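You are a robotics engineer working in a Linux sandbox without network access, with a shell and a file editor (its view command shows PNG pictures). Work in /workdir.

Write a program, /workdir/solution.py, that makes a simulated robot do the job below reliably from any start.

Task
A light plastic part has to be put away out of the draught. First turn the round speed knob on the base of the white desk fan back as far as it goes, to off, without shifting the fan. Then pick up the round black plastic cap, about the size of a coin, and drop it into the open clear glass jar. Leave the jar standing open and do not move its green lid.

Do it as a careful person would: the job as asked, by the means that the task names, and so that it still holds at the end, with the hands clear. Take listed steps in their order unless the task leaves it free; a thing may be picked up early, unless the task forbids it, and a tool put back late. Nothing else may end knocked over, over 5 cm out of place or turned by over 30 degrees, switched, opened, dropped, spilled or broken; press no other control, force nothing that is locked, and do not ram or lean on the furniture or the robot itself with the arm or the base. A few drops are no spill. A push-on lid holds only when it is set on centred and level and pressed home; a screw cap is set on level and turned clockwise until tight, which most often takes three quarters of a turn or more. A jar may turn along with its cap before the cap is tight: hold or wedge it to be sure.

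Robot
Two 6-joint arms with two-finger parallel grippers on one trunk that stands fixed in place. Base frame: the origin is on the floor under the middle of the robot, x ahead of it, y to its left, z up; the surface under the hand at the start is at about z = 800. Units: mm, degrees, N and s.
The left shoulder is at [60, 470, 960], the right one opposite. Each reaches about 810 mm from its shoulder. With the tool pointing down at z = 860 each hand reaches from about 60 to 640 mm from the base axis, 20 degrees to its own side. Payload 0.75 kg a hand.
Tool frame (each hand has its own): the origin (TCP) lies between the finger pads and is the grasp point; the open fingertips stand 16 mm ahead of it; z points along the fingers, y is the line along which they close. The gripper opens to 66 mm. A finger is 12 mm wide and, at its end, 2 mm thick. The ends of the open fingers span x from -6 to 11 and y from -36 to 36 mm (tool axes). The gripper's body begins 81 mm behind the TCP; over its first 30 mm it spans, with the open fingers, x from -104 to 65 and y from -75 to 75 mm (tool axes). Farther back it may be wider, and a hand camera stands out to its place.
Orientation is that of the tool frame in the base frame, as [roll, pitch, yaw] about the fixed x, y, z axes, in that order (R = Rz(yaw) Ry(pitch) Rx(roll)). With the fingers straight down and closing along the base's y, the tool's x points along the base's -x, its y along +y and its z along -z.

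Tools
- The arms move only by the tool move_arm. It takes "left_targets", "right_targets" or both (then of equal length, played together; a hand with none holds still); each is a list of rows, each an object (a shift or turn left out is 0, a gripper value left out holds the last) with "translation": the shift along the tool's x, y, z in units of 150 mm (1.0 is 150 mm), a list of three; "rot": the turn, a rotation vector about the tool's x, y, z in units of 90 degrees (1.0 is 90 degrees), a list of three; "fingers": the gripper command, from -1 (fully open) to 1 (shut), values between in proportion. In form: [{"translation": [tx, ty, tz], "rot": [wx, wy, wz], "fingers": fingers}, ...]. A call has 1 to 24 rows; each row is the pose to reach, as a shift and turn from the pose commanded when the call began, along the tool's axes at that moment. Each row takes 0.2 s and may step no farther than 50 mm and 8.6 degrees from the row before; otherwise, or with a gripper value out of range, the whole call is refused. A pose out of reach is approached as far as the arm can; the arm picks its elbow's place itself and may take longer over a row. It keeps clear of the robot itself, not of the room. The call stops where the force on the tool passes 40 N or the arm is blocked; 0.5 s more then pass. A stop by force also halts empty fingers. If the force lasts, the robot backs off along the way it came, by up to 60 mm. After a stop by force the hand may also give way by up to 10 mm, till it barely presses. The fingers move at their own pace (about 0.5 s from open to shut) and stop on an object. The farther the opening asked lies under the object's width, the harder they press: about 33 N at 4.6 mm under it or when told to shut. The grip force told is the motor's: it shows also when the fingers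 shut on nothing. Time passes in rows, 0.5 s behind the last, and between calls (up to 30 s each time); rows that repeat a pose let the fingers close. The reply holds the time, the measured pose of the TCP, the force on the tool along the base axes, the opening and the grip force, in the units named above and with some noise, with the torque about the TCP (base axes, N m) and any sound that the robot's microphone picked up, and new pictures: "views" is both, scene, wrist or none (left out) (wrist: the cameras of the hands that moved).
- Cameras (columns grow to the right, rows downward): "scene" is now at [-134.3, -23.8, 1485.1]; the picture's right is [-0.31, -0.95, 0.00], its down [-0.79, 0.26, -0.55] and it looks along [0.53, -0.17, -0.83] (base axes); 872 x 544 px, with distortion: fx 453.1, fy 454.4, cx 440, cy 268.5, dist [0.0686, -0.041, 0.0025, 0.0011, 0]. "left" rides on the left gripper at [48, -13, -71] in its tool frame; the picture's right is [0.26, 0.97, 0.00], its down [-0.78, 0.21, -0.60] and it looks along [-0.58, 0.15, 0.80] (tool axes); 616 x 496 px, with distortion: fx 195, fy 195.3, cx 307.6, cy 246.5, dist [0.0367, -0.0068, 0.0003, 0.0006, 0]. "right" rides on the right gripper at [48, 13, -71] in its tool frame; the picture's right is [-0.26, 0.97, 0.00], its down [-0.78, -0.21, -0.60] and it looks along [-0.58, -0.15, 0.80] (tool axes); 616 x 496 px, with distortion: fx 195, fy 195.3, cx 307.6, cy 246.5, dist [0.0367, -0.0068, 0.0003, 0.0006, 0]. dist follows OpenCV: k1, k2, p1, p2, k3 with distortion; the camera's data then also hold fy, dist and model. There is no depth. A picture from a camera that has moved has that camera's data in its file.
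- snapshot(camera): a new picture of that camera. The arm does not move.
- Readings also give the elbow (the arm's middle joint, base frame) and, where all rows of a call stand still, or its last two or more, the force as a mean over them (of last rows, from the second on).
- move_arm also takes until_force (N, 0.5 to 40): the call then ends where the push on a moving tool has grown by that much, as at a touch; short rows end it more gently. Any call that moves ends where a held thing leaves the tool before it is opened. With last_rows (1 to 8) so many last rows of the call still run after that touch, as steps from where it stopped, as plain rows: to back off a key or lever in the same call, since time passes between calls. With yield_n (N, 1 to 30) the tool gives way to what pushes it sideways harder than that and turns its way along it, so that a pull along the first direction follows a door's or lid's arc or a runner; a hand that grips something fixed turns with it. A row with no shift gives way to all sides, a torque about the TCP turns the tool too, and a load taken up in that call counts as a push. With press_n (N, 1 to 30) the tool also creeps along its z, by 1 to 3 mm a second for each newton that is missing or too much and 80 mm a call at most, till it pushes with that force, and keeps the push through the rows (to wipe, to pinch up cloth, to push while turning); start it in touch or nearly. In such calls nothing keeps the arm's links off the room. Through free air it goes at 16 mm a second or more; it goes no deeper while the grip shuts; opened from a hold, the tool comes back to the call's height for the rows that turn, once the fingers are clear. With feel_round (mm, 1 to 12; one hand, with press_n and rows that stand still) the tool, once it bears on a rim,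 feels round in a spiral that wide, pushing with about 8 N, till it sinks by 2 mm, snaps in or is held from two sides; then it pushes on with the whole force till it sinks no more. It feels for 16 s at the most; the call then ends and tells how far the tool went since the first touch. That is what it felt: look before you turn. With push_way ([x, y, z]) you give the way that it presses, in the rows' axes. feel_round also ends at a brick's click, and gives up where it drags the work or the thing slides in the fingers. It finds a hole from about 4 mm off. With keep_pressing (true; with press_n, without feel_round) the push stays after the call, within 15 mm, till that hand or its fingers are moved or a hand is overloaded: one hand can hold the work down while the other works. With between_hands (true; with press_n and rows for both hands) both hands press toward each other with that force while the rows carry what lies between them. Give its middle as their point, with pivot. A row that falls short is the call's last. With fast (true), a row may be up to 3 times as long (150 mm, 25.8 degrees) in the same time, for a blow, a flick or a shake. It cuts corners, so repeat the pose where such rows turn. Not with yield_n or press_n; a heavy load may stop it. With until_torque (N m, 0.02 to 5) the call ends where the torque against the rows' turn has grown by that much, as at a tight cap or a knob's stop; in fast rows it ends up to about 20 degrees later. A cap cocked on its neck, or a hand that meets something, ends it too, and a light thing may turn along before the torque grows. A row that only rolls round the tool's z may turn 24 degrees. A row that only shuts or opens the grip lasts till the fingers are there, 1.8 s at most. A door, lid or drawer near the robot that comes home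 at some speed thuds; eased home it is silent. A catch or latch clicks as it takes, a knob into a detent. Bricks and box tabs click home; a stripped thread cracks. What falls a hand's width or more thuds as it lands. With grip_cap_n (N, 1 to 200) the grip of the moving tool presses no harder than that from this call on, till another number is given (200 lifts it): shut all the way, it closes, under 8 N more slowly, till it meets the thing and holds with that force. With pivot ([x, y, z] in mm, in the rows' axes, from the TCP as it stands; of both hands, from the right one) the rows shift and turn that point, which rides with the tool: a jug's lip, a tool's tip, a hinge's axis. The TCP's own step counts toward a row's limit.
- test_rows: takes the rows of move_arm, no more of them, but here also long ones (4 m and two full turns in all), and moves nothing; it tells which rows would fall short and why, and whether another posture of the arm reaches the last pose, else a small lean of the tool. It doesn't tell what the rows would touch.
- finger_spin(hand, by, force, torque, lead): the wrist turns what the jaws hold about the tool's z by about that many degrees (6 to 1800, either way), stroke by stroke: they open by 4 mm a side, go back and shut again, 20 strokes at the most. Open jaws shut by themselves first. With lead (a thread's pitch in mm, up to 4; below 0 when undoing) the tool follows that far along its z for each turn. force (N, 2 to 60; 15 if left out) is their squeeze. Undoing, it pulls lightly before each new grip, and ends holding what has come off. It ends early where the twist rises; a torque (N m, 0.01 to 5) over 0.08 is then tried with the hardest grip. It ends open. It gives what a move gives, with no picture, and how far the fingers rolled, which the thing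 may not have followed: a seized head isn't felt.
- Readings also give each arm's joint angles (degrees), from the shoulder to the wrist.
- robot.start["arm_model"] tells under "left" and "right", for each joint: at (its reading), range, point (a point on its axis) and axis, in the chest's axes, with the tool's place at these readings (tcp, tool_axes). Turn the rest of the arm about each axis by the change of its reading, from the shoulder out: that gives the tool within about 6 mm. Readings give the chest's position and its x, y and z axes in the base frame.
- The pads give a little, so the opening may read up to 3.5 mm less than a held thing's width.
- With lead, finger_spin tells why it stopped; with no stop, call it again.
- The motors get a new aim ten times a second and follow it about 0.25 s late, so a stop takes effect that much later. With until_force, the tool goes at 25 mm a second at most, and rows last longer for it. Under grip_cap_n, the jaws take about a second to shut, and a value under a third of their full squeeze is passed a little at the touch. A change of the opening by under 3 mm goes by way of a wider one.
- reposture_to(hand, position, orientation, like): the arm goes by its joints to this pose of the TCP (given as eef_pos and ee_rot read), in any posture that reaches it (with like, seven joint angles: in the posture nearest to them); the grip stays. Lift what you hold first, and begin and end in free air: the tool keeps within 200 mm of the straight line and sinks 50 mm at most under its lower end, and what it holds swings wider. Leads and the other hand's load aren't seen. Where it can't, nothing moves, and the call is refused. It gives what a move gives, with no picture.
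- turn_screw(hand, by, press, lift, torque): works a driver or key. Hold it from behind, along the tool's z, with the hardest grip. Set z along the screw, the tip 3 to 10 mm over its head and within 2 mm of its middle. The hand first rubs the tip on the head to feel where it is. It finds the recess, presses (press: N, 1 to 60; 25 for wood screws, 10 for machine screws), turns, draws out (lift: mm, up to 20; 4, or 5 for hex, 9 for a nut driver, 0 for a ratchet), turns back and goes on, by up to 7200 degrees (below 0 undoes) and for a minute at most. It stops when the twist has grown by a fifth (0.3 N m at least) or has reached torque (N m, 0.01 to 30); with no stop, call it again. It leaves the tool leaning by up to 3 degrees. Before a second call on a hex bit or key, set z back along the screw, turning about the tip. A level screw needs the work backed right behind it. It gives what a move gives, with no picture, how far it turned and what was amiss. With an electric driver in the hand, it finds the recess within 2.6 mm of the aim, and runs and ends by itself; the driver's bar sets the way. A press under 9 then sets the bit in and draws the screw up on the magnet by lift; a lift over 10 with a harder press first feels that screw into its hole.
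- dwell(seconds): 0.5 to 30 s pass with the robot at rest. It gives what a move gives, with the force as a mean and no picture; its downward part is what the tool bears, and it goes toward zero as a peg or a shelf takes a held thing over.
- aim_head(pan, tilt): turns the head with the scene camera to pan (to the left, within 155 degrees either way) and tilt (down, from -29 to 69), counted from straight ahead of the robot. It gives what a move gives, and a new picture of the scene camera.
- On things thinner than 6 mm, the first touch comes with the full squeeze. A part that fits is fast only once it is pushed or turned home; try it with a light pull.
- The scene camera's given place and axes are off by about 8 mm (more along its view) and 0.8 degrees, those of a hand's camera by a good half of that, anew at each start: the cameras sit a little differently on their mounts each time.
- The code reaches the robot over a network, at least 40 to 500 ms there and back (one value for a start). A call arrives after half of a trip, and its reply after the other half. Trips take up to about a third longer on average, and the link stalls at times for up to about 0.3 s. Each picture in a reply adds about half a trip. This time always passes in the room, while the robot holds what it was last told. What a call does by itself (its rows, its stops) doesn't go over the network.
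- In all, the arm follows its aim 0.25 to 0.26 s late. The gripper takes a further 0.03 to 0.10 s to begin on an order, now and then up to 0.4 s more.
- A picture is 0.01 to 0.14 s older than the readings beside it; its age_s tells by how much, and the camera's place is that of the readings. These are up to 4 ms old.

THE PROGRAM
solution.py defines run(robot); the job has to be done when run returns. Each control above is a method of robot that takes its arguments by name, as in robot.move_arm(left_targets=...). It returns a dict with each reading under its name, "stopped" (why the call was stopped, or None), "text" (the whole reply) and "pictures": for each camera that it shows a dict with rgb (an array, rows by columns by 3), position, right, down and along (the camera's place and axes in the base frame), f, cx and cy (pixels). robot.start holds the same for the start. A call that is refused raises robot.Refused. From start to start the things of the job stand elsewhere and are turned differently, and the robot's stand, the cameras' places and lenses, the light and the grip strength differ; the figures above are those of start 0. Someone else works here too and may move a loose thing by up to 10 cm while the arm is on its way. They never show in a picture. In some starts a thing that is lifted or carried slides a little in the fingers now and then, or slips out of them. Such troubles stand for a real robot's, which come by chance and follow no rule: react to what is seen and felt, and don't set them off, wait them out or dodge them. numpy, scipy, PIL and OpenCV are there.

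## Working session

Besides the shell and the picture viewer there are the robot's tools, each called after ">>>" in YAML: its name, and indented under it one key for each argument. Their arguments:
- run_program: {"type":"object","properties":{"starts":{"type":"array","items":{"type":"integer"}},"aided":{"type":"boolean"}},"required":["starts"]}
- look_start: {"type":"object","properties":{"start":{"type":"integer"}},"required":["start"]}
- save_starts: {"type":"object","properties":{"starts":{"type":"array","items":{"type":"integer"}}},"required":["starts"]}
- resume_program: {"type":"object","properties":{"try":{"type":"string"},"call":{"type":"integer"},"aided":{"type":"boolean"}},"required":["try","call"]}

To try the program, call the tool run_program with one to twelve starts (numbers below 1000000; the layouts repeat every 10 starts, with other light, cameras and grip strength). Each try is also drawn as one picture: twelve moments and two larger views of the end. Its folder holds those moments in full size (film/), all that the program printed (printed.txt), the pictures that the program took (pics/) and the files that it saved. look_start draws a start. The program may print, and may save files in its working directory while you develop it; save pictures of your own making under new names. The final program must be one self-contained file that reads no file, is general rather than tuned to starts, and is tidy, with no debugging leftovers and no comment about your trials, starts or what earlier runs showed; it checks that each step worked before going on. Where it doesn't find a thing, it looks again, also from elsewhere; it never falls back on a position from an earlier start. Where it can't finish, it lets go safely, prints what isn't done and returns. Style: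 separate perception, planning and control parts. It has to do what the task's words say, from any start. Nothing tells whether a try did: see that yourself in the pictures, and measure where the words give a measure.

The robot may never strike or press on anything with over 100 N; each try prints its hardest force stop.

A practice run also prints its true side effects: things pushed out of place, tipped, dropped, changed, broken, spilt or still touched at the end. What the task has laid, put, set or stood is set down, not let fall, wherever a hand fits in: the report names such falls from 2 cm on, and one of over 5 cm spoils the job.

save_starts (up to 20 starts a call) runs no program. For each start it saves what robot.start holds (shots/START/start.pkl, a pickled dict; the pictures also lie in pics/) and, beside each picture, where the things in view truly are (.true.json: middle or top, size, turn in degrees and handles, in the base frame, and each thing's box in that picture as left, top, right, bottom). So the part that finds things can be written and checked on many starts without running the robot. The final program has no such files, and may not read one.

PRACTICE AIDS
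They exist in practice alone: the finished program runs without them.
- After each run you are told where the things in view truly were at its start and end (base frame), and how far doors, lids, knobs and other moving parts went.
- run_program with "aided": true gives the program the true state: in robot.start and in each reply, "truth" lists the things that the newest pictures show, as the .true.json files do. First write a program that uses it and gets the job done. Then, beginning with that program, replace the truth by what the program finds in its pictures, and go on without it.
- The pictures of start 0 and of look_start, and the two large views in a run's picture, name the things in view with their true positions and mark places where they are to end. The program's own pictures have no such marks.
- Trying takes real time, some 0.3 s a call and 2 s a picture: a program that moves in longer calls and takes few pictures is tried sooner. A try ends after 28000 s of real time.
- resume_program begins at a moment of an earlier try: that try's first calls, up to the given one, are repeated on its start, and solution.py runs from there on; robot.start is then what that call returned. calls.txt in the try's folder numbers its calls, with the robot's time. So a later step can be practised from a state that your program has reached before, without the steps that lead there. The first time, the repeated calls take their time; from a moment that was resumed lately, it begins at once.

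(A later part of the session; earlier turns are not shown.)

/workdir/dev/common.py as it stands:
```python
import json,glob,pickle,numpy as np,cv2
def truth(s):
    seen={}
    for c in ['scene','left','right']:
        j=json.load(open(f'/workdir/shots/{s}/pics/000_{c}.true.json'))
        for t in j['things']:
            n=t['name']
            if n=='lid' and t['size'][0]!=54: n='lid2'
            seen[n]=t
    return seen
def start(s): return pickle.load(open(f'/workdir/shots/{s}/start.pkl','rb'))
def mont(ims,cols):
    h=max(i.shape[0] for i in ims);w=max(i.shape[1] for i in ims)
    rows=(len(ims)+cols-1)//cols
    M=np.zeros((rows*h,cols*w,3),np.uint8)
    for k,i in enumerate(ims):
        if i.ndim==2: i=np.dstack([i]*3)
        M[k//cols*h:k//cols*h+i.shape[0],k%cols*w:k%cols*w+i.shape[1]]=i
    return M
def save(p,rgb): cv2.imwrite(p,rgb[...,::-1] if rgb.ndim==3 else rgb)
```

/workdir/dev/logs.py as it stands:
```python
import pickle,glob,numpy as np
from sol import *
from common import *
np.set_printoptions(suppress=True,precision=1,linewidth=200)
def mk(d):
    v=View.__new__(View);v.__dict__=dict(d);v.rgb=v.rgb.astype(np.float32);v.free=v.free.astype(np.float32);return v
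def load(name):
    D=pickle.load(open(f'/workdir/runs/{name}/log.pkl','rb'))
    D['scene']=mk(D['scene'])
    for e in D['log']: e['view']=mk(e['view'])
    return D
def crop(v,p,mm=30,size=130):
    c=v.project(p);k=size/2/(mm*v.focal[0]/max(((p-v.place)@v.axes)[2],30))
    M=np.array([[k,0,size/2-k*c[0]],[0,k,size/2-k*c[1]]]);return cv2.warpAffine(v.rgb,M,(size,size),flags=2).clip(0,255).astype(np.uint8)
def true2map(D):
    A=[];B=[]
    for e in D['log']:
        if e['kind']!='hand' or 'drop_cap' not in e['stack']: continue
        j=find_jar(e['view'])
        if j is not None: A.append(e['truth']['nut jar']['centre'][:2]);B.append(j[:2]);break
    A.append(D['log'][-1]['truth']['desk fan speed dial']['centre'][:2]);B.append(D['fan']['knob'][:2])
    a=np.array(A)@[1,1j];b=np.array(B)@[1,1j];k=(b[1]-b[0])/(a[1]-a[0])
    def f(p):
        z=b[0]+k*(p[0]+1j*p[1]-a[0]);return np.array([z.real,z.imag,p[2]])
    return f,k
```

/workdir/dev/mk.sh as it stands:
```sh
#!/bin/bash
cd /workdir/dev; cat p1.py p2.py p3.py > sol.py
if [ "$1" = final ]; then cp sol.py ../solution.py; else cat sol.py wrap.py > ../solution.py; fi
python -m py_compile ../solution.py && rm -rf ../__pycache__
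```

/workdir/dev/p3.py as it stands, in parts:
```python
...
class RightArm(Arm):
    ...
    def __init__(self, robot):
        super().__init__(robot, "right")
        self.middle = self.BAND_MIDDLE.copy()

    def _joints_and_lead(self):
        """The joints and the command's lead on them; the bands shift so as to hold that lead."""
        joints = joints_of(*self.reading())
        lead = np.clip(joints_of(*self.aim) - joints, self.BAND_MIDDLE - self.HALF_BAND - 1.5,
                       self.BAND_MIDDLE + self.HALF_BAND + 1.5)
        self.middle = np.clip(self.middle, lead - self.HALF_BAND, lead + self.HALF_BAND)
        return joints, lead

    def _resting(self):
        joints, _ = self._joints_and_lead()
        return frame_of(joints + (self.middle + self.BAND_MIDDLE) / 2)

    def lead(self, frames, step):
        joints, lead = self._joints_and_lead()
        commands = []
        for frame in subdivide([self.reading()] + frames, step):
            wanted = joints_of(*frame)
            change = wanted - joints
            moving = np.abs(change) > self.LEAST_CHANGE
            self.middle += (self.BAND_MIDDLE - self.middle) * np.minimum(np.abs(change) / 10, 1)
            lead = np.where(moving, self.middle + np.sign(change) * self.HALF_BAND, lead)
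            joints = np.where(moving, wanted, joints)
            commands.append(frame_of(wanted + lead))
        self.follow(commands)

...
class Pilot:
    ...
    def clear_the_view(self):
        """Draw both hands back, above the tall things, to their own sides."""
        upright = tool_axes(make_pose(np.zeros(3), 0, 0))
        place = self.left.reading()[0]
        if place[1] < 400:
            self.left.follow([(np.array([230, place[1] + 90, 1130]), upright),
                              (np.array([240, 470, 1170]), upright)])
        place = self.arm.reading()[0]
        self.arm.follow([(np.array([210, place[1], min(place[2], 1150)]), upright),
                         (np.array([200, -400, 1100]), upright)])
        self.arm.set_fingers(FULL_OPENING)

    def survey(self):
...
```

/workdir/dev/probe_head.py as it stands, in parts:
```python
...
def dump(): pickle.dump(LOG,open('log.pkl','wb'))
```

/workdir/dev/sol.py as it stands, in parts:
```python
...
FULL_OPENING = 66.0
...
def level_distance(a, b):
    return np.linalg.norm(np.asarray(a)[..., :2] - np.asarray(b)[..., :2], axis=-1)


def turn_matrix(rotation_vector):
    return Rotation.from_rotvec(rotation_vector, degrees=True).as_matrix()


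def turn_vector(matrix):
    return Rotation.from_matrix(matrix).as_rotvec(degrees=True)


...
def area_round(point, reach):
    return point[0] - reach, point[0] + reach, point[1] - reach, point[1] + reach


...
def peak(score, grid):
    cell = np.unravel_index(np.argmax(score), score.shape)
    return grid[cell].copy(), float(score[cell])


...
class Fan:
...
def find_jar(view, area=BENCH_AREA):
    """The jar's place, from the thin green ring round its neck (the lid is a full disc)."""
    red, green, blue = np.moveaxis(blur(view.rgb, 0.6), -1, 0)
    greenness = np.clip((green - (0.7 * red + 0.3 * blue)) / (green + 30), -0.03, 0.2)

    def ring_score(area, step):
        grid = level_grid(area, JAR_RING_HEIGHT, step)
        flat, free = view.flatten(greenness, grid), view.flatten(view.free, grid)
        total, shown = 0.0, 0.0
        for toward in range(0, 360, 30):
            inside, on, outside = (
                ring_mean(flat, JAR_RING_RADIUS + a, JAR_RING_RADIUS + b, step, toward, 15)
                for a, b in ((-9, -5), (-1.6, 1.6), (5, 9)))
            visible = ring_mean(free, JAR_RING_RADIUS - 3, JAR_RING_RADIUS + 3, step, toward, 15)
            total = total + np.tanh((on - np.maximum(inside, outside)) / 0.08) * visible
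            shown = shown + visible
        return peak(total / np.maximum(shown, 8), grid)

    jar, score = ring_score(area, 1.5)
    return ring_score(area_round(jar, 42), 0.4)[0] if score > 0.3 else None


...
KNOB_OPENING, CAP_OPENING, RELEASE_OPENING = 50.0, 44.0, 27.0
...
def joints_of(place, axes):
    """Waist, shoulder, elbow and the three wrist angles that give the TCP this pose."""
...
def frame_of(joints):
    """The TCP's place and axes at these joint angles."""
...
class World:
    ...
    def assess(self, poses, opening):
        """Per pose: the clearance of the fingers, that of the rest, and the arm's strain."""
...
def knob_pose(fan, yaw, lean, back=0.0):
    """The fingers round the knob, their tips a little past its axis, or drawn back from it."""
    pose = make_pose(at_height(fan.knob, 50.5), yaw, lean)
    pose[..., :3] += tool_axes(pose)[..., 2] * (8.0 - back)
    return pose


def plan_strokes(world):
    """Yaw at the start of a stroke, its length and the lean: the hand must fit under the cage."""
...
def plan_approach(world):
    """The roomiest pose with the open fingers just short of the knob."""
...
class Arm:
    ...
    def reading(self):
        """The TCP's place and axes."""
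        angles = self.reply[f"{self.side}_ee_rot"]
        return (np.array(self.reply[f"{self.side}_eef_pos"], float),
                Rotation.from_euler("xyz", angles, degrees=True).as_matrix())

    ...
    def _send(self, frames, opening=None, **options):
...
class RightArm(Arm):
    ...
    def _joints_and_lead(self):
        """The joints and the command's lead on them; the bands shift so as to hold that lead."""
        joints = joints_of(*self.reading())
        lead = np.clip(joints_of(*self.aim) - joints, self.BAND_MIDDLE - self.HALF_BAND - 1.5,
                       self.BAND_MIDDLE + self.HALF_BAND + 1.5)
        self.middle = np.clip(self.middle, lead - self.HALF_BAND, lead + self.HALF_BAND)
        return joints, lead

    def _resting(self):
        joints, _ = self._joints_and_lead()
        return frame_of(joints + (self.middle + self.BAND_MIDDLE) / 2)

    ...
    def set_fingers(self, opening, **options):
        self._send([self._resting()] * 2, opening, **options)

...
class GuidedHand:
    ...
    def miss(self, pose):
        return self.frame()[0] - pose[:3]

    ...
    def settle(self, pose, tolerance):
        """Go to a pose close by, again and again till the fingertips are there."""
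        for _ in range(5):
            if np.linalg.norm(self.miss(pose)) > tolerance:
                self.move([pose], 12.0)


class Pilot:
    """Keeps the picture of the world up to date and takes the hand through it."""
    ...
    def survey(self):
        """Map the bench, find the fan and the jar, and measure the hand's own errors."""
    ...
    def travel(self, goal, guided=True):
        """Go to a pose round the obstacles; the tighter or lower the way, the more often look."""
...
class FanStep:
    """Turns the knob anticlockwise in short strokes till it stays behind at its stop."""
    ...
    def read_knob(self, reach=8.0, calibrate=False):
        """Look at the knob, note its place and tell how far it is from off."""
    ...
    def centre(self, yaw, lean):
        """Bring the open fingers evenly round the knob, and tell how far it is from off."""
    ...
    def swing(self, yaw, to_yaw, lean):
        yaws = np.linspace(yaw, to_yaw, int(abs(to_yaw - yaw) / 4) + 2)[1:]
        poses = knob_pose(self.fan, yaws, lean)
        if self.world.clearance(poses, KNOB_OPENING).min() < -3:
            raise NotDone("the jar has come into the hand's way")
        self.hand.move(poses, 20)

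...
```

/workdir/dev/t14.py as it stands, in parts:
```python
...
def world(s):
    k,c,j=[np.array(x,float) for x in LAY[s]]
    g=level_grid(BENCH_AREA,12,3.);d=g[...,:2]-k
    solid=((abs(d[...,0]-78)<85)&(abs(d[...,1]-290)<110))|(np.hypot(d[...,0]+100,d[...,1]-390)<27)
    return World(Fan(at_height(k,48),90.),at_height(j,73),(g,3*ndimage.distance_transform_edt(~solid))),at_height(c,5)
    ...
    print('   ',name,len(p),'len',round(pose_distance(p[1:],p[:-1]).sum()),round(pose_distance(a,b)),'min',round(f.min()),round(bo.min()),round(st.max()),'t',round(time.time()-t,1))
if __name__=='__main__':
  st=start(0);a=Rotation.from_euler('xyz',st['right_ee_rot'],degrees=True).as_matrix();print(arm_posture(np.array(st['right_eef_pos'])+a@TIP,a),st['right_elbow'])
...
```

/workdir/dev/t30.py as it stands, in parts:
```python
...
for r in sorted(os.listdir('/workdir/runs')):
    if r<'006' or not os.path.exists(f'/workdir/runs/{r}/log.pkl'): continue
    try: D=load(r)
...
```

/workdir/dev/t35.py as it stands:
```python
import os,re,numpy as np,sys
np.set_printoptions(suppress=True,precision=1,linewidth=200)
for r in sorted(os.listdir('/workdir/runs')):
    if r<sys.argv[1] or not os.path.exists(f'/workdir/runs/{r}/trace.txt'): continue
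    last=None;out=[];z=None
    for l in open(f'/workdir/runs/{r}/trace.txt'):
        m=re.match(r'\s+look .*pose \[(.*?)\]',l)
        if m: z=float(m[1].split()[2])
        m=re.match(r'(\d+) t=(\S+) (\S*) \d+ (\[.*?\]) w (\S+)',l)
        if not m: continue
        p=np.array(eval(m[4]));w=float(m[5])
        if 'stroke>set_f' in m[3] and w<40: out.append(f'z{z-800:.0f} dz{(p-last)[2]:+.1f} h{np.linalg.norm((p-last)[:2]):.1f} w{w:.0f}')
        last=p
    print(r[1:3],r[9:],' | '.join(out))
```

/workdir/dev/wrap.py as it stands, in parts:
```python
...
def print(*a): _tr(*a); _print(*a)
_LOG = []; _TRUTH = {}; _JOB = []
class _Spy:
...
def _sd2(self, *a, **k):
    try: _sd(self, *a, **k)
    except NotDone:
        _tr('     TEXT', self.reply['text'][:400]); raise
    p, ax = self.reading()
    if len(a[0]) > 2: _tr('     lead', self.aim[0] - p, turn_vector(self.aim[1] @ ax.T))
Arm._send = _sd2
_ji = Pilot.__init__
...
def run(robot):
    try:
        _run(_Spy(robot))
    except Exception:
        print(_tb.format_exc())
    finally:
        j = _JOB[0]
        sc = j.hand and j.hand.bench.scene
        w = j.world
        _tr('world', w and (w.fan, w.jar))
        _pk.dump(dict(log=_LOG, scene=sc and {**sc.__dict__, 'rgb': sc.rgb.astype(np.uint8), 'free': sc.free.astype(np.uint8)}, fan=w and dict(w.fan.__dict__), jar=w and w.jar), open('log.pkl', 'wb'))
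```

```bash
cd /workdir/dev; cat > t36.py <<'E'
from logs import *
import os,inspect,sol
from multiprocessing import Pool
src=inspect.getsource(sol.find_jar).replace('return ring_score(area_round(jar, 42), 0.4)[0] if score > 0.3 else None','return jar,score')
exec(src)
def one(r):
    D=load(r);out=[]
    known=find_jar(D['scene'])[0]; cands=[known,D['jar']]
    for k,e in enumerate(D['log']):
        v=e['view']
        j,s=find_jar(v,area_round(known,180))
        true=min(level_distance(j,c) for c in cands)
        if true<8 and s>0.3: known=j
        el=np.degrees(np.arctan2(v.place[2]-j[2],level_distance(j,v.place)))
        out.append((r,k,e['kind'],true,s,el,np.linalg.norm(j-v.place)))
    return out
if __name__=='__main__':
    cv2.setNumThreads(1)
    R=[r for r in sorted(os.listdir('/workdir/runs')) if r[:3] in('009','013','014') and os.path.exists(f'/workdir/runs/{r}/log.pkl')]
    with Pool(2) as p: O=sum(p.map(one,R),[])
    pickle.dump(O,open('jarsc.pkl','wb'))
    print('false');
    for o in sorted([o for o in O if o[3]>=8 and o[4]>0.2],key=lambda o:-o[4])[:25]: print(o[0],o[1],o[2],*[f'{x:.2f}' for x in o[3:]])
    for kind in('hand','head'):
        T=np.array([o[3:] for o in O if o[3]<8 and o[2]==kind])
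        print(kind,len(T),'score pct',np.percentile(T[:,1],[0,2,5,10,25,50,90]).round(2).tolist(),'elev',np.percentile(T[:,2],[0,2,5,10,25,50]).round().tolist())
        if kind=='hand':
            for lo,hi in((0,20),(20,25),(25,30),(30,35),(35,45),(45,90)):
                m=(T[:,2]>=lo)&(T[:,2]<hi)&(T[:,1]>0.3)
                if m.any(): print(lo,hi,m.sum(),'err',T[m,0].mean().round(1),T[m,0].max().round(1))
E
time python t36.py
```

```text
false
014_start49 32 hand 175.15 0.32 23.72 344.33
014_start49 35 hand 185.64 0.29 23.13 380.81
014_start55 34 hand 21.48 0.29 3.96 114.01
013_start39 34 hand 185.63 0.28 20.91 381.17
013_start41 41 hand 25.39 0.27 33.06 220.98
014_start42 40 hand 73.81 0.24 12.99 76.01
009_start23 33 hand 161.87 0.23 38.78 190.88
013_start31 32 hand 54.75 0.23 16.90 82.52
013_start31 34 hand 153.73 0.21 2.59 266.88
013_start31 36 hand 86.51 0.21 12.80 50.27
014_start42 38 hand 131.05 0.21 12.12 285.14
hand 233 score pct [0.17, 0.21, 0.26, 0.38, 0.65, 0.81, 0.96] elev [5.0, 8.0, 14.0, 27.0, 39.0, 55.0]
0 20 9 err 3.0 6.2
20 25 3 err 1.4 2.1
25 30 8 err 1.7 3.0
30 35 7 err 1.1 1.5
35 45 62 err 0.9 2.6
45 90 127 err 0.7 2.3
head 403 score pct [0.28, 0.56, 0.6, 0.63, 0.7, 0.74, 0.87] elev [47.0, 47.0, 48.0, 48.0, 51.0, 51.0]
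real	2m30.545s
user	4m42.378s
sys	0m4.233s
```

```bash
cd /workdir/dev; python - <<'E'
s=open('p1.py').read()
s=s.replace('''    """The jar's place, from the thin green ring round its neck (the lid is a full disc)."""''','''    """The jar's place, from the thin green ring round its neck (the lid is a full disc).
    The ring's shape can be told only where the view looks down on it."""''')
s=s.replace('''        return peak(total / np.maximum(shown, 8), grid)

    jar, score = ring_score(area, 1.5)
    return ring_score(area_round(jar, 42), 0.4)[0] if score > 0.3 else None''','''        return peak(total / np.maximum(shown, 8), grid)

    jar, score = ring_score(area, 1.5)
    steep = view.place[2] - jar[2] > 0.55 * level_distance(jar, view.place)
    return ring_score(area_round(jar, 42), 0.4)[0] if score > 0.36 and steep else None''')
open('p1.py','w').write(s)
E
./mk.sh; cat sol.py - > ../solution.py <<'E'

def run(robot):
    np.set_printoptions(suppress=True, precision=1, linewidth=200)
    pilot = Pilot(robot); pilot.survey(); f = FanStep(pilot); arm = pilot.arm
    arm.set_fingers(KNOB_OPENING)
    pilot.travel(plan_approach(f.world)); f.read_knob(reach=15, calibrate=True)
    yaw, longest, lean = plan_strokes(f.world)
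    pilot.travel(knob_pose(f.fan, yaw, lean, back=2), guided=False)
    R = {}
    for rep in range(4):
        for mode in 'ABCDE':
            try:
                f.swing(yaw, yaw + 10, lean); f.swing(yaw + 10, yaw, lean)
                f.hand.settle(knob_pose(f.fan, yaw, lean), 1.3)
                if mode == 'A': f.centre(yaw, lean)
                else: arm._send([arm._resting()])
                p0 = arm.reading()[0]
                if mode == 'A': arm.set_fingers(0, grip_cap_n=7)
                if mode == 'B':
                    j, _ = arm._joints_and_lead()
                    arm._send([frame_of(j + arm.BAND_MIDDLE + [0, .6, 0, 0, 0, 0])] * 2, 0, grip_cap_n=7)
                if mode == 'C': arm.set_fingers(0, grip_cap_n=4)
                if mode == 'D': arm.set_fingers(29.5, grip_cap_n=200)
                if mode == 'E': arm.set_fingers(28.5, grip_cap_n=7)
                R.setdefault(mode, []).append(f"{arm.reading()[0] - p0} w{arm.opening} f{arm.reply['right_grip_force']}")
                arm.set_fingers(KNOB_OPENING)
            except NotDone as e:
                print(mode, str(e)[:60]); arm.set_fingers(KNOB_OPENING)
    for m in R: print(m, *R[m], sep=' | ')
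E
```

```text
(no output)
```

>>> run_program:
  starts: [48]
  aided: true

```text
start 48: the program ran to its end; ended at 340 s after 263 calls; force stops 0; side effects: fan is still touched; picture: runs/015_start48/film.png
truly, at the start (base frame, mm): desk fan speed dial middle [530.0, -260.0, 847.0], turned to 80.0 degrees (shut 0.0, open 120.0); hinge cap middle [420.0, -185.0, 805.0], turned 138.0 degrees; nut jar middle [391.0, -92.0, 844.0], turned -59.0 degrees; spray bottle trigger middle [400.0, 339.0, 1025.0], turned to -0.0 degrees (shut 0.0, open 20.0); desk fan vanes middle [530.0, -288.0, 1065.0], turned to 17469.6 degrees (shut 0.0, open 180.0); spray bottle middle [400.0, 302.0, 935.0], turned -90.0 degrees; desk fan middle [530.0, -330.0, 999.0], turned 180.0 degrees; cleaning rag middle [423.0, 548.0, 801.0], its own corners [[316.0, 645.0, 801.0], [324.0, 447.0, 801.0], [523.0, 455.0, 801.0], [515.0, 652.0, 801.0]], 100% lying open; slotted terminal screw middle [577.0, 376.0, 828.0], turned to 0.0 degrees (shut 0.0, open 340.0); cross-head terminal screw middle [573.0, 344.0, 828.0], turned to 0.0 degrees (shut 0.0, open 340.0); radio board middle [585.0, 485.0, 809.0], turned -114.0 degrees; terminal block middle [575.0, 360.0, 813.0], turned -97.0 degrees; lamp driver board middle [575.0, 590.0, 809.0], turned -71.0 degrees; sooted glass fuse middle [646.0, 542.0, 803.0], turned -55.0 degrees; stripped cable end middle [682.0, 393.0, 820.0], turned -70.0 degrees; cleaning brush middle [565.0, 220.0, 817.0], turned -78.0 degrees
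truly, at the end (base frame, mm): desk fan speed dial middle [534.0, -259.0, 847.0], turned to 120.0 degrees (shut 0.0, open 120.0); hinge cap middle [420.0, -185.0, 805.0], turned 138.0 degrees; nut jar middle [391.0, -92.0, 844.0], turned -59.0 degrees; desk fan middle [531.0, -329.0, 999.0], turned 178.0 degrees; spray bottle trigger middle [400.0, 339.0, 1025.0], turned to -0.0 degrees (shut 0.0, open 20.0); desk fan vanes middle [533.0, -287.0, 1065.0], turned to 1035499.3 degrees (shut 0.0, open 180.0); kitchen scale tare button middle [663.0, -56.0, 819.0], slid to -0.0 (shut 0.0, open 2.0); spray bottle middle [400.0, 302.0, 935.0], turned -90.0 degrees; test probe middle [727.0, -47.0, 806.0], turned -95.0 degrees; kitchen scale middle [608.0, 30.0, 809.0], turned 0.0 degrees; cleaning rag middle [423.0, 548.0, 801.0], its own corners [[316.0, 645.0, 801.0], [324.0, 447.0, 801.0], [523.0, 455.0, 801.0], [515.0, 652.0, 801.0]], 100% lying open; test probe middle [766.0, -7.0, 806.0], turned -86.0 degrees; bottom right small parts cabinet drawer middle [868.0, -155.0, 826.0], slid to 0.0 (shut 0.0, open 117.0); middle right small parts cabinet drawer middle [868.0, -155.0, 893.0], slid to 0.0 (shut 0.0, open 117.0); radio board middle [585.0, 485.0, 809.0], turned -114.0 degrees; top right small parts cabinet drawer middle [868.0, -155.0, 960.0], slid to 0.0 (shut 0.0, open 117.0)
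truly, parts that move: desk fan speed dial turns from 0 (shut) to 120 (open) degrees: 80 at the start, 80 to 120 on the way, 120 at the end; spray bottle trigger turns from 0 (shut) to 20 (open) degrees: -0 at the start, -0 to -0 on the way, -0 at the end; desk fan vanes turns from 0 (shut) to 180 (open) degrees: 17469.6 at the start, 17469.6 to 1.0355e+06 on the way, 1.0355e+06 at the end; slotted terminal screw turns from 0 (shut) to 340 (open) degrees: 0 at the start, 0 to 0 on the way, 0 at the end; cross-head terminal screw turns from 0 (shut) to 340 (open) degrees: 0 at the start, 0 to 0 on the way, 0 at the end; kitchen scale tare button slides from 0 (shut) to 2 (open) mm: -0 at the start, -0 to -0 on the way, -0 at the end; middle right small parts cabinet drawer slides from 0 (shut) to 117 (open) mm: 0 at the start, 0 to 0 on the way, 0 at the end; bottom right small parts cabinet drawer slides from 0 (shut) to 117 (open) mm: 0 at the start, 0 to 0 on the way, 0 at the end
A the fingers do not come to lie round the knob
A a move ended early (out of reach)
A the fingers do not come to lie round the knob
A | [0.  0.6 1.4] w30.8 f4.6
B | [-1.2  3.3  1.2] w30.4 f5.5 | [-2.2  2.3 -0.1] w30.4 f5.7 | [ 3.1 -4.  -0.3] w33.6 f5.3 | [ 4.1 -3.2  0. ] w33.6 f4.6
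C | [1.1 1.5 5.1] w30.4 f2.9 | [-0.4  2.   3.7] w37.2 f2.7 | [ 1.2 -2.8 -0.2] w34.4 f4.1 | [ 2.1 -3.2  0. ] w34.8 f3.6
D | [1.  2.1 4.6] w30.4 f3.3 | [1.1 5.  8.3] w30.0 f1.8 | [ 0.8 -2.   0. ] w30.8 f4.1 | [ 1.6 -1.3 -0.1] w30.8 f2.6
E | [2.  0.3 1.5] w30.8 f8.8 | [0.6 5.3 3.9] w30.0 f3.7 | [ 0.2 -4.2 -0.2] w28.8 f0.1 | [ 1.6 -2.8  0.1] w30.4 f2.7
```

```bash
cd /workdir/dev; cat sol.py - wrap.py > ../solution.py <<'E'

def run(robot):
    pilot = Pilot(robot); pilot.survey(); f = FanStep(pilot); arm = pilot.arm
    arm.set_fingers(KNOB_OPENING)
    pilot.travel(plan_approach(f.world)); f.read_knob(reach=15, calibrate=True)
    yaw, longest, lean = plan_strokes(f.world)
    print(yaw, longest, lean, f.world.assess(knob_pose(f.fan, np.array([yaw, yaw + longest]), lean), 50))
    pilot.travel(knob_pose(f.fan, yaw, lean, back=2), guided=False)
    def show(n): print(n, arm.opening, f.hand.miss(knob_pose(f.fan, yaw, lean)), np.array(arm.reply['right_joint angles']), np.array(arm.reply['right_wrist_force']), _TRUTH['desk fan speed dial']['now'])
    for rep in range(3):
        f.centre(yaw, lean); show('centred')
        for w in (50, 44, 39, 35, 0):
            arm.set_fingers(w, grip_cap_n=7); show(w)
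        f.swing(yaw, yaw + 20, lean); arm.set_fingers(KNOB_OPENING); f.swing(yaw + 20, yaw, lean)
E
```

```text
(no output)
```

>>> run_program:
  starts: [48]
  aided: true

```text
start 48: the program ran to its end; ended at 102 s after 63 calls; force stops 0; side effects: none; picture: runs/016_start48/film.png
truly, at the start (base frame, mm): desk fan speed dial middle [530.0, -260.0, 847.0], turned to 80.0 degrees (shut 0.0, open 120.0); hinge cap middle [420.0, -185.0, 805.0], turned 138.0 degrees; nut jar middle [391.0, -92.0, 844.0], turned -59.0 degrees; spray bottle trigger middle [400.0, 339.0, 1025.0], turned to -0.0 degrees (shut 0.0, open 20.0); desk fan vanes middle [530.0, -288.0, 1065.0], turned to 17469.6 degrees (shut 0.0, open 180.0); spray bottle middle [400.0, 302.0, 935.0], turned -90.0 degrees; desk fan middle [530.0, -330.0, 999.0], turned 180.0 degrees; cleaning rag middle [423.0, 548.0, 801.0], its own corners [[316.0, 645.0, 801.0], [324.0, 447.0, 801.0], [523.0, 455.0, 801.0], [515.0, 652.0, 801.0]], 100% lying open; slotted terminal screw middle [577.0, 376.0, 828.0], turned to 0.0 degrees (shut 0.0, open 340.0); cross-head terminal screw middle [573.0, 344.0, 828.0], turned to 0.0 degrees (shut 0.0, open 340.0); radio board middle [585.0, 485.0, 809.0], turned -114.0 degrees; terminal block middle [575.0, 360.0, 813.0], turned -97.0 degrees; lamp driver board middle [575.0, 590.0, 809.0], turned -71.0 degrees; sooted glass fuse middle [646.0, 542.0, 803.0], turned -55.0 degrees; stripped cable end middle [682.0, 393.0, 820.0], turned -70.0 degrees; cleaning brush middle [565.0, 220.0, 817.0], turned -78.0 degrees
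truly, at the end (base frame, mm): desk fan speed dial middle [531.0, -260.0, 847.0], turned to -0.0 degrees (shut 0.0, open 120.0); hinge cap middle [420.0, -185.0, 805.0], turned 138.0 degrees; nut jar middle [391.0, -92.0, 844.0], turned -59.0 degrees; desk fan middle [530.0, -330.0, 999.0], turned 180.0 degrees; spray bottle trigger middle [400.0, 339.0, 1025.0], turned to -0.0 degrees (shut 0.0, open 20.0); desk fan vanes middle [530.0, -288.0, 1065.0], turned to 187201.4 degrees (shut 0.0, open 180.0); kitchen scale tare button middle [663.0, -56.0, 819.0], slid to -0.0 (shut 0.0, open 2.0); spray bottle middle [400.0, 302.0, 935.0], turned -90.0 degrees; test probe middle [727.0, -47.0, 806.0], turned -95.0 degrees; kitchen scale middle [608.0, 30.0, 809.0], turned 0.0 degrees; cleaning rag middle [423.0, 548.0, 801.0], its own corners [[316.0, 645.0, 801.0], [324.0, 447.0, 801.0], [523.0, 455.0, 801.0], [515.0, 652.0, 801.0]], 100% lying open; test probe middle [766.0, -7.0, 806.0], turned -86.0 degrees; bottom right small parts cabinet drawer middle [868.0, -155.0, 826.0], slid to 0.0 (shut 0.0, open 117.0); middle right small parts cabinet drawer middle [868.0, -155.0, 893.0], slid to 0.0 (shut 0.0, open 117.0); radio board middle [585.0, 485.0, 809.0], turned -114.0 degrees; top right small parts cabinet drawer middle [868.0, -155.0, 960.0], slid to 0.0 (shut 0.0, open 117.0)
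truly, parts that move: desk fan speed dial turns from 0 (shut) to 120 (open) degrees: 80 at the start, -0 to 84 on the way, -0 at the end; spray bottle trigger turns from 0 (shut) to 20 (open) degrees: -0 at the start, -0 to -0 on the way, -0 at the end; desk fan vanes turns from 0 (shut) to 180 (open) degrees: 17469.6 at the start, 17469.6 to 187201 on the way, 187201 at the end; slotted terminal screw turns from 0 (shut) to 340 (open) degrees: 0 at the start, 0 to 0 on the way, 0 at the end; cross-head terminal screw turns from 0 (shut) to 340 (open) degrees: 0 at the start, 0 to 0 on the way, 0 at the end; kitchen scale tare button slides from 0 (shut) to 2 (open) mm: -0 at the start, -0 to -0 on the way, -0 at the end; middle right small parts cabinet drawer slides from 0 (shut) to 117 (open) mm: 0 at the start, 0 to 0 on the way, 0 at the end; bottom right small parts cabinet drawer slides from 0 (shut) to 117 (open) mm: 0 at the start, 0 to 0 on the way, 0 at the end
96.59993960994828 32.0 53.0 (array([5.2, 5.2]), array([16.5, 11. ]), array([0.9, 0. ]))
centred 50.0 [0.9 1.1 1.4] [ 40.   66.6   0.   32.9 -46.6 110.8 -60.9] [-3.8 -3.  -0.4] 80.0
50 50.0 [1.2 1.1 1.5] [ 40.   66.7   0.   32.8 -46.7 110.8 -61. ] [-16.  -14.    0.4] 80.0
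44 44.0 [1.7 1.2 2.1] [ 40.   66.7   0.   32.6 -46.7 110.9 -61.3] [-20.  -17.2   0.3] 80.0
39 39.2 [2.4 1.5 2.6] [ 40.   66.7   0.   32.3 -46.7 110.9 -61.6] [-19.9 -17.6   1.5] 80.0
35 36.0 [2.6 1.9 3.2] [ 40.   66.7   0.   32.2 -46.6 110.9 -61.8] [0.9 1.2 1.4] 80.0
0 30.8 [0.6 2.9 2.9] [ 40.1  66.8   0.   32.  -46.3 111.4 -62. ] [-20.  -13.9   1.5] 84.0
centred 49.6 [-1.   0.9  1.2] [ 40.   66.1   0.   33.7 -46.  110.6 -60.7] [-19.1 -16.4   0.5] 59.6
50 49.6 [-0.7  1.5  3.6] [ 40.   66.2   0.   33.  -46.  111.  -61. ] [-21.5 -18.5   1.4] 59.6
44 44.4 [-0.8  1.6  3.6] [ 40.   66.1   0.   33.  -46.  111.  -61. ] [-4.2 -4.7  0.2] 59.7
39 40.8 [-0.9  2.   4.6] [ 40.   66.2   0.   32.7 -46.  111.2 -61.2] [-4.2 -4.3  0.1] 59.7
35 34.8 [0.3 3.3 7.6] [ 40.   66.3   0.   31.7 -46.  111.5 -61.7] [-3.3 -0.9  1.1] 59.7
0 31.2 [-0.4  4.1  8.7] [ 40.   66.6   0.   30.8 -45.9 112.1 -62.1] [-22.5 -17.3  -0.3] 60.4
centred 50.4 [0.1 0.7 1.5] [ 40.1  66.9   0.   32.4 -46.7 111.2 -60.6] [3.1 2.9 0. ] 31.6
50 50.4 [0.1 0.9 1.3] [ 40.   67.    0.   32.3 -46.6 111.2 -60.7] [-15.5 -13.9  -0.3] 31.6
44 44.8 [0.8 2.  4.7] [ 40.   67.1   0.   31.2 -46.6 111.6 -61.4] [-12.1  -9.    1.6] 31.6
39 39.2 [1.4 2.7 7.1] [ 40.   67.1   0.   30.5 -46.6 111.9 -61.9] [-2.4 -1.6  0.9] 31.6
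35 36.4 [2.1 4.3 9.4] [ 40.   67.3   0.   29.6 -46.6 112.3 -62.4] [-8.6 -5.6  1.3] 31.6
0 10.4 [ 0.   8.7 13.9] [ 40.4  67.6   0.   27.8 -46.4 113.4 -63. ] [2.5 7.9 4.3] -0.0
```

```bash
cd /workdir/dev; ls ../runs/016_start48 | head; sed -n '1,3p;30,31p' ../runs/016_start48/calls.txt | cut -c1-300; grep -n 'lead\|swing\|travel>move' ../runs/016_start48/trace.txt | grep -A1 'swing\|travel>move' | cut -c1-150 | head -40; python - <<'E'
from common import *
for s in range(10):
    d=start(s);print(s,d['right_eef_pos'],d['right_ee_rot'],d['right_wrist_force'],d['right_joint angles'])
E
```

```text
calls.txt
film
film.png
log.pkl
pics
printed.txt
solution.py
trace.txt
1 2.5 s move_arm
2 3.6 s move_arm
3 5.0 s aim_head
30 55.5 s move_arm
31 56.5 s snapshot
8:5 t=10.6 travel>move>lead>follow 14 [287.7, -148.3, 967.3] w 66.0 0.2 F [-4.7, -11.9, -1.9]   | knob [530.0, -260.0, 847.0] 80.0 cap [420.0, -185.0,
9:     lead [-0.4  4.4 -1.1] [ 0.5 -0.1  0.2]
0 [275.3, -222.8, 1075.1] [-179.6, -0.5, 179.7] [1.0, -0.3, 0.5] [48.9, -5.6, 0.0, 93.6, 0.1, 92.6, 49.1]
1 [276.5, -222.1, 1138.2] [-179.6, -0.1, -179.9] [-0.1, 0.4, 0.0] [49.0, -3.7, 0.0, 79.3, -0.2, 104.8, 48.8]
2 [272.7, -226.7, 1074.9] [-179.5, -0.3, -179.9] [0.1, -0.3, 0.1] [48.9, -6.4, 0.0, 94.6, -0.1, 92.5, 48.7]
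3 [298.5, -191.2, 1131.0] [-179.5, -0.4, -179.9] [0.7, 0.4, 0.5] [49.5, 3.7, 0.0, 71.8, 0.0, 105.2, 49.4]
4 [333.2, -374.9, 1104.9] [-179.7, -0.4, -179.9] [0.3, 0.8, 0.8] [19.3, -12.4, 0.0, 95.0, -0.1, 98.0, 19.1]
5 [301.8, -290.0, 1138.5] [-179.7, -0.4, -179.9] [-0.1, 0.5, 0.7] [36.7, -8.9, 0.0, 84.9, 0.0, 104.6, 36.6]
6 [335.6, -292.2, 1136.2] [-179.8, -0.3, -180.0] [0.8, -1.1, 0.0] [32.8, -4.1, 0.0, 80.1, 0.0, 104.4, 32.8]
7 [308.5, -173.7, 1098.4] [-179.6, -0.4, -179.9] [-0.2, -0.4, -0.4] [50.0, 6.4, 0.0, 74.7, 0.0, 99.5, 49.9]
8 [322.0, -268.2, 1134.7] [-179.5, -0.4, -180.0] [0.6, 0.4, -0.1] [37.7, -3.4, 0.0, 79.6, -0.1, 104.4, 37.6]
9 [285.2, -306.0, 1178.9] [-179.8, -0.5, 180.0] [0.7, 0.2, 0.3] [36.0, -10.8, 0.0, 78.7, 0.1, 112.6, 35.9]
```

```bash
cd /workdir/dev; cp p3.py p3_v13.py; python - <<'E'
s=open('wrap.py').read()
s=s.replace('''    p, ax = self.reading()
''','''    p, ax = self.reading()
    if self.side == 'right': _MOV.append(dict(n=_Spy.n, aim=self.aim, read=(p, ax), q=self.reply['right_joint angles'], F=self.reply['right_wrist_force'], M=self.reply['right_ft_torque'], w=self.opening, rows=len(a[0]), stack=[x.name for x in _tb.extract_stack() if x.filename == __file__]))
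''').replace('_LOG = [];','_LOG = []; _MOV = [];').replace('dict(log=_LOG,','dict(log=_LOG, mov=_MOV,')
open('wrap.py','w').write(s)
s=open('p3.py').read()
s=s.replace('''        self.middle = self.BAND_MIDDLE.copy()
''','''        self.middle = self.BAND_MIDDLE.copy()
        self.edge = np.zeros(6)     # the edge of its band to which each joint was last led
''')
s=s.replace('''        joints, _ = self._joints_and_lead()
        return frame_of(joints + (self.middle + self.BAND_MIDDLE) / 2)
''','''        """The command, drawn back from the edges so that the joints do not creep on."""
        back, self.edge = 0.5 * self.edge * self.HALF_BAND, np.zeros(6)
        return frame_of(joints_of(*self.aim) - back) if back.any() else self.aim
''')
s=s.replace('''            lead = np.where(moving, self.middle + np.sign(change) * self.HALF_BAND, lead)
''','''            self.edge = np.where(moving, np.sign(change), self.edge)
            lead = np.where(moving, self.middle + self.edge * self.HALF_BAND, lead)
''')
s=s.replace('''        self.arm.set_fingers(FULL_OPENING)
''','''        self.arm.pin()
        self.arm.set_fingers(FULL_OPENING)
''')
s=s.replace('''    def _joints_and_lead(self):''','''    def pin(self):
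        """Command the aim in the base frame, as rows only tell how the command changes."""
        place, axes = self.aim
        self.reply = self.robot.reposture_to(
            hand=self.side, position=place.tolist(), like=list(self.reply["right_joint angles"]),
            orientation=Rotation.from_matrix(axes).as_euler("xyz", degrees=True).tolist())
        print(self.reply["text"][-600:])

    def _joints_and_lead(self):''')
open('p3.py','w').write(s)
E
./mk.sh
```

```text
(no output)
```

>>> run_program:
  starts: [48,43]
  aided: true

```text
start 48: the program ran to its end; ended at 228 s after 148 calls; force stops 0; side effects: none; picture: runs/017_start48/film.png
truly, at the start (base frame, mm): desk fan speed dial middle [530.0, -260.0, 847.0], turned to 80.0 degrees (shut 0.0, open 120.0); hinge cap middle [420.0, -185.0, 805.0], turned 138.0 degrees; nut jar middle [391.0, -92.0, 844.0], turned -59.0 degrees; spray bottle trigger middle [400.0, 339.0, 1025.0], turned to -0.0 degrees (shut 0.0, open 20.0); desk fan vanes middle [530.0, -288.0, 1065.0], turned to 17469.6 degrees (shut 0.0, open 180.0); spray bottle middle [400.0, 302.0, 935.0], turned -90.0 degrees; desk fan middle [530.0, -330.0, 999.0], turned 180.0 degrees; cleaning rag middle [423.0, 548.0, 801.0], its own corners [[316.0, 645.0, 801.0], [324.0, 447.0, 801.0], [523.0, 455.0, 801.0], [515.0, 652.0, 801.0]], 100% lying open; slotted terminal screw middle [577.0, 376.0, 828.0], turned to 0.0 degrees (shut 0.0, open 340.0); cross-head terminal screw middle [573.0, 344.0, 828.0], turned to 0.0 degrees (shut 0.0, open 340.0); radio board middle [585.0, 485.0, 809.0], turned -114.0 degrees; terminal block middle [575.0, 360.0, 813.0], turned -97.0 degrees; lamp driver board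 middle [575.0, 590.0, 809.0], turned -71.0 degrees; sooted glass fuse middle [646.0, 542.0, 803.0], turned -55.0 degrees; stripped cable end middle [682.0, 393.0, 820.0], turned -70.0 degrees; cleaning brush middle [565.0, 220.0, 817.0], turned -78.0 degrees
truly, at the end (base frame, mm): desk fan speed dial middle [529.0, -260.0, 847.0], turned to -0.0 degrees (shut 0.0, open 120.0); hinge cap middle [451.0, -87.0, 813.0], turned -175.0 degrees; nut jar middle [458.0, -72.0, 844.0], turned -61.0 degrees; spray bottle trigger middle [400.0, 339.0, 1025.0], turned to -0.0 degrees (shut 0.0, open 20.0); desk fan vanes middle [529.0, -288.0, 1065.0], turned to 266508.3 degrees (shut 0.0, open 180.0); desk fan middle [530.0, -330.0, 999.0], turned -180.0 degrees; spray bottle middle [400.0, 302.0, 935.0], turned -90.0 degrees; lid middle [430.0, 130.0, 807.0], turned -90.0 degrees; kitchen scale middle [608.0, 30.0, 809.0], turned 0.0 degrees; cleaning rag middle [423.0, 548.0, 801.0], its own corners [[316.0, 645.0, 801.0], [324.0, 447.0, 801.0], [523.0, 455.0, 801.0], [515.0, 652.0, 801.0]], 100% lying open; radio board middle [585.0, 485.0, 809.0], turned -114.0 degrees; terminal block middle [575.0, 360.0, 813.0], turned -97.0 degrees; lamp driver board middle [575.0, 590.0, 809.0], turned -71.0 degrees; test probe middle [727.0, -47.0, 806.0], turned -95.0 degrees; cleaning brush middle [565.0, 220.0, 817.0], turned -78.0 degrees; spares drawer middle [473.0, 130.0, 680.0], slid to 0.0 (shut 0.0, open 300.0)
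truly, parts that move: desk fan speed dial turns from 0 (shut) to 120 (open) degrees: 80 at the start, -0 to 81.5 on the way, -0 at the end; spray bottle trigger turns from 0 (shut) to 20 (open) degrees: -0 at the start, -0 to -0 on the way, -0 at the end; desk fan vanes turns from 0 (shut) to 180 (open) degrees: 17469.6 at the start, 17469.6 to 266508 on the way, 266508 at the end; slotted terminal screw turns from 0 (shut) to 340 (open) degrees: 0 at the start, 0 to 0 on the way, 0 at the end; cross-head terminal screw turns from 0 (shut) to 340 (open) degrees: 0 at the start, 0 to 0 on the way, 0 at the end; kitchen scale tare button slides from 0 (shut) to 2 (open) mm: -0 at the start, -0 to -0 on the way, -0 at the end; middle right small parts cabinet drawer slides from 0 (shut) to 117 (open) mm: 0 at the start, 0 to 0 on the way, 0 at the end; bottom right small parts cabinet drawer slides from 0 (shut) to 117 (open) mm: 0 at the start, 0 to 0 on the way, 0 at the end
8]
left_ft_torque: [0.07, 0.27, 0.04]
left_grip_width: 66.0
left_grip_force: 0.1
left_joint angles: [-0.1, -2.8, 0.0, 81.6, 0.1, 101.8, -0.2]
left_elbow: [104.8, 470.1, 1263.0]
right_eef_pos: [201.2, -398.7, 1099.0]
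right_ee_rot: [-179.9, 0.0, -179.9]
right_wrist_force: [4.3, 5.2, 6.4]
right_ft_torque: [0.14, -0.17, -0.05]
right_grip_width: 66.0
right_grip_force: 0.1
right_joint angles: [26.8, -37.3, 0.0, 115.0, -0.1, 102.4, 26.6]
right_elbow: [-60.0, -530.9, 1235.0]
chest position: [0.1, -0.0, 960.1]
chest axes: [[1.0, 0.0, 0.0], [0.0, 1.0, 0.0], [0.0, 0.0, 1.0]]
head pan, tilt: [-33.3, 53.0]
The knob is at its stop, 1 mm from where it was first seen.
Trying again, because the jar has been moved.
The cap lies in the jar.

start 43: the program ran to its end; ended at 254 s after 133 calls; force stops 0; side effects: none; picture: runs/017_start43/film.png
truly, at the start (base frame, mm): desk fan speed dial middle [480.0, -210.0, 847.0], turned to 80.0 degrees (shut 0.0, open 120.0); hinge cap middle [416.0, -7.0, 805.0], turned -62.0 degrees; nut jar middle [302.0, -29.0, 844.0], turned -161.0 degrees; desk fan vanes middle [480.0, -238.0, 1065.0], turned to 18405.5 degrees (shut 0.0, open 180.0); desk fan middle [480.0, -280.0, 999.0], turned 180.0 degrees; lid middle [380.0, 180.0, 807.0], turned -90.0 degrees; spray bottle trigger middle [350.0, 389.0, 1025.0], turned to -0.0 degrees (shut 0.0, open 20.0); spray bottle middle [350.0, 352.0, 935.0], turned -90.0 degrees; kitchen scale middle [558.0, 80.0, 809.0], turned 0.0 degrees; cleaning brush middle [515.0, 270.0, 817.0], turned -78.0 degrees; kitchen scale tare button middle [613.0, -6.0, 819.0], slid to -0.0 (shut 0.0, open 2.0)
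truly, at the end (base frame, mm): desk fan speed dial middle [480.0, -210.0, 847.0], turned to -0.0 degrees (shut 0.0, open 120.0); hinge cap middle [329.0, 49.0, 809.0], turned -61.0 degrees; nut jar middle [330.0, 51.0, 844.0], turned -156.0 degrees; spray bottle trigger middle [350.0, 389.0, 1025.0], turned to -0.0 degrees (shut 0.0, open 20.0); desk fan vanes middle [480.0, -238.0, 1065.0], turned to 256222.5 degrees (shut 0.0, open 180.0); lid middle [380.0, 180.0, 807.0], turned -90.0 degrees; desk fan middle [480.0, -280.0, 999.0], turned 180.0 degrees; spray bottle middle [350.0, 352.0, 935.0], turned -90.0 degrees; kitchen scale middle [558.0, 80.0, 809.0], turned 0.0 degrees; kitchen scale tare button middle [613.0, -6.0, 819.0], slid to -0.0 (shut 0.0, open 2.0); cleaning rag middle [373.0, 598.0, 801.0], its own corners [[266.0, 695.0, 801.0], [274.0, 497.0, 801.0], [473.0, 505.0, 801.0], [465.0, 702.0, 801.0]], 100% lying open; cleaning brush middle [515.0, 270.0, 817.0], turned -78.0 degrees; test probe middle [677.0, 3.0, 806.0], turned -95.0 degrees
truly, parts that move: desk fan speed dial turns from 0 (shut) to 120 (open) degrees: 80 at the start, -0 to 82.3 on the way, -0 at the end; desk fan vanes turns from 0 (shut) to 180 (open) degrees: 18405.5 at the start, 18405.5 to 256222 on the way, 256222 at the end; spray bottle trigger turns from 0 (shut) to 20 (open) degrees: -0 at the start, -0 to -0 on the way, -0 at the end; kitchen scale tare button slides from 0 (shut) to 2 (open) mm: -0 at the start, -0 to -0 on the way, -0 at the end; slotted terminal screw turns from 0 (shut) to 340 (open) degrees: 0 at the start, 0 to 0 on the way, 0 at the end; cross-head terminal screw turns from 0 (shut) to 340 (open) degrees: 0 at the start, 0 to 0 on the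 way, 0 at the end; middle right small parts cabinet drawer slides from 0 (shut) to 117 (open) mm: 0 at the start, 0 to 0 on the way, 0 at the end; top right small parts cabinet drawer slides from 0 (shut) to 117 (open) mm: 0 at the start, 0 to 0 on the way, 0 at the end
.5]
left_ft_torque: [0.08, -0.43, 0.05]
left_grip_width: 66.0
left_grip_force: 0.0
left_joint angles: [-2.4, -29.0, 0.0, 96.9, 1.2, 112.8, -1.9]
left_elbow: [-32.9, 466.1, 1251.1]
right_eef_pos: [201.4, -400.0, 1099.5]
right_ee_rot: [179.9, 0.0, 180.0]
right_wrist_force: [5.4, -0.1, 4.5]
right_ft_torque: [0.16, -0.36, 0.08]
right_grip_width: 66.0
right_grip_force: 0.0
right_joint angles: [26.2, -37.5, 0.0, 115.0, 0.1, 102.4, 26.2]
right_elbow: [-61.1, -530.0, 1233.9]
chest position: [-0.0, 0.1, 960.0]
chest axes: [[1.0, 0.0, 0.0], [0.0, 1.0, 0.0], [0.0, 0.0, 1.0]]
head pan, tilt: [-23.3, 56.2]
Trying again, because the jar has been moved.
The knob is at its stop, 0 mm from where it was first seen.
The cap lies in the jar.
```

```bash
cd /workdir/dev; python t35.py 017; cat > t37.py <<'E'
from logs import *
import sys
np.set_printoptions(precision=2)
def jac(q):
    p,a=frame_of(q);J=[]
    for k in range(6):
        d=np.zeros(6);d[k]=1e-3;p2,a2=frame_of(q+d)
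        J.append(np.r_[(p2-p)/1000,np.radians(turn_vector(a2@a.T))]/np.radians(1e-3))
    return np.array(J)
for r in sys.argv[1:]:
    M=[m for m in pickle.load(open(f'/workdir/runs/{r}/log.pkl','rb'))['mov'][1:]]
    Q=np.array([joints_of(*m['read']) for m in M])
    tau=np.array([jac(q)@np.r_[m['F'],m['M']] for q,m in zip(Q,M)])
    rep=np.array([m['q'] for m in M])[:,[0,1,3,4,5,6]]
    print(r,len(M),'mine-rep',(Q-rep).mean(0),(Q-rep).std(0))
    def leads(x):
        R=turn_matrix(x[3:]);c=np.array([200,-400,1100])
        return np.array([joints_of(c+x[:3]+R@(m['aim'][0]-c),R@m['aim'][1]) for m in M])-Q
    g=np.array([jac(q)@[0,0,1,0,0,0] for q in Q])
    def fit(x,show=False):
        L=leads(x);res=[]
        for k in range(6):
            A=np.c_[tau[:,k],g[:,k]] if k else tau[:,:1]
            c=np.linalg.lstsq(A,L[:,k],rcond=None)[0];e=L[:,k]-A@c;res.append(e)
            if show: print(' ',k,'coef',c,'res',e.mean().round(2),e.std().round(2),'tau',np.percentile(tau[:,k],[3,97]),'lead',np.percentile(L[:,k],[3,97]))
        return np.concatenate(res)
    fit(np.zeros(6),True)
    x=least_squares(fit,np.zeros(6),diff_step=None,x_scale=1,max_nfev=6).x;print('T',x);fit(x,True)
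E
python t37.py 017_start48 017_start43
```

```text
17 43 z45 dz+0.8 h0.8 w31 | z46 dz+0.5 h0.5 w30 | z45 dz+0.9 h1.2 w31 | z47 dz-0.2 h1.6 w30
17 48 z45 dz+2.0 h0.8 w31 | z44 dz-3.7 h0.2 w31 | z46 dz-1.1 h0.6 w31 | z46 dz-0.5 h0.2 w31
017_start48 124 mine-rep [  0.   -78.8  -11.18   0.03  -0.05   0.06] [0.03 0.06 0.1  0.05 0.07 0.05]
  0 coef [-0.] res 0.08 0.17 tau [-4.22  4.34] lead [-0.25  0.34]
  1 coef [-0.14  3.22] res 0.01 0.89 tau [-2.55  3.66] lead [-3.21 -0.16]
  2 coef [-0.06  0.6 ] res 0.01 0.58 tau [-5.62  5.16] lead [-1.22  1.05]
  3 coef [-0.08  1.29] res 0.0 0.18 tau [-1.24  0.97] lead [-0.52  0.26]
  4 coef [0.   0.81] res -0.05 0.34 tau [-5.58  5.31] lead [-0.61  0.67]
  5 coef [-2.14e+00  3.46e+09] res 0.12 0.27 tau [-0.07  0.08] lead [-0.4   0.66]
T [ 0.03 -0.71  1.29  0.17 -0.22 -0.03]
  0 coef [-0.] res 0.0 0.18 tau [-4.22  4.34] lead [-0.32  0.26]
  1 coef [-0.14  3.7 ] res 0.01 0.88 tau [-2.55  3.66] lead [-3.42 -0.4 ]
  2 coef [-0.06  1.35] res -0.0 0.57 tau [-5.62  5.16] lead [-1.46  0.88]
  3 coef [-0.1   1.82] res -0.0 0.18 tau [-1.24  0.97] lead [-0.6   0.24]
  4 coef [0.01 1.7 ] res 0.0 0.34 tau [-5.58  5.31] lead [-0.52  0.76]
  5 coef [-2.00e+00  3.64e+09] res 0.0 0.27 tau [-0.07  0.08] lead [-0.58  0.48]
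017_start43 108 mine-rep [ -0.   -78.81 -11.17   0.03  -0.05   0.07] [0.03 0.06 0.1  0.05 0.07 0.06]
  0 coef [0.01] res 0.02 0.19 tau [-3.61  4.08] lead [-0.28  0.32]
  1 coef [-0.03  2.99] res -0.04 1.1 tau [-3.15  3.96] lead [-3.08  0.12]
  2 coef [-0.09  1.32] res -0.03 0.59 tau [-6.51  6.67] lead [-1.77  1.05]
  3 coef [0.05 1.95] res 0.01 0.19 tau [-0.81  0.81] lead [-0.57  0.28]
  4 coef [0.03 0.82] res -0.05 0.35 tau [-6.38  5.57] lead [-0.71  0.72]
  5 coef [-1.92e+00 -6.78e+09] res 0.04 0.25 tau [-0.07  0.08] lead [-0.46  0.54]
T [ 2.15  1.42 -1.96 -0.9   0.69  0.09]
  0 coef [0.] res -0.0 0.21 tau [-3.61  4.08] lead [-0.33  0.36]
  1 coef [-0.03  1.11] res -0.03 1.07 tau [-3.15  3.96] lead [-2.12  1.05]
  2 coef [-0.09  0.79] res -0.0 0.57 tau [-6.51  6.67] lead [-1.52  1.24]
  3 coef [0.03 3.1 ] res 0.01 0.23 tau [-0.81  0.81] lead [-0.74  0.44]
  4 coef [0.03 0.11] res -0.03 0.35 tau [-6.38  5.57] lead [-0.74  0.69]
  5 coef [-2.09e+00 -2.75e+09] res -0.04 0.26 tau [-0.07  0.08] lead [-0.52  0.44]
```

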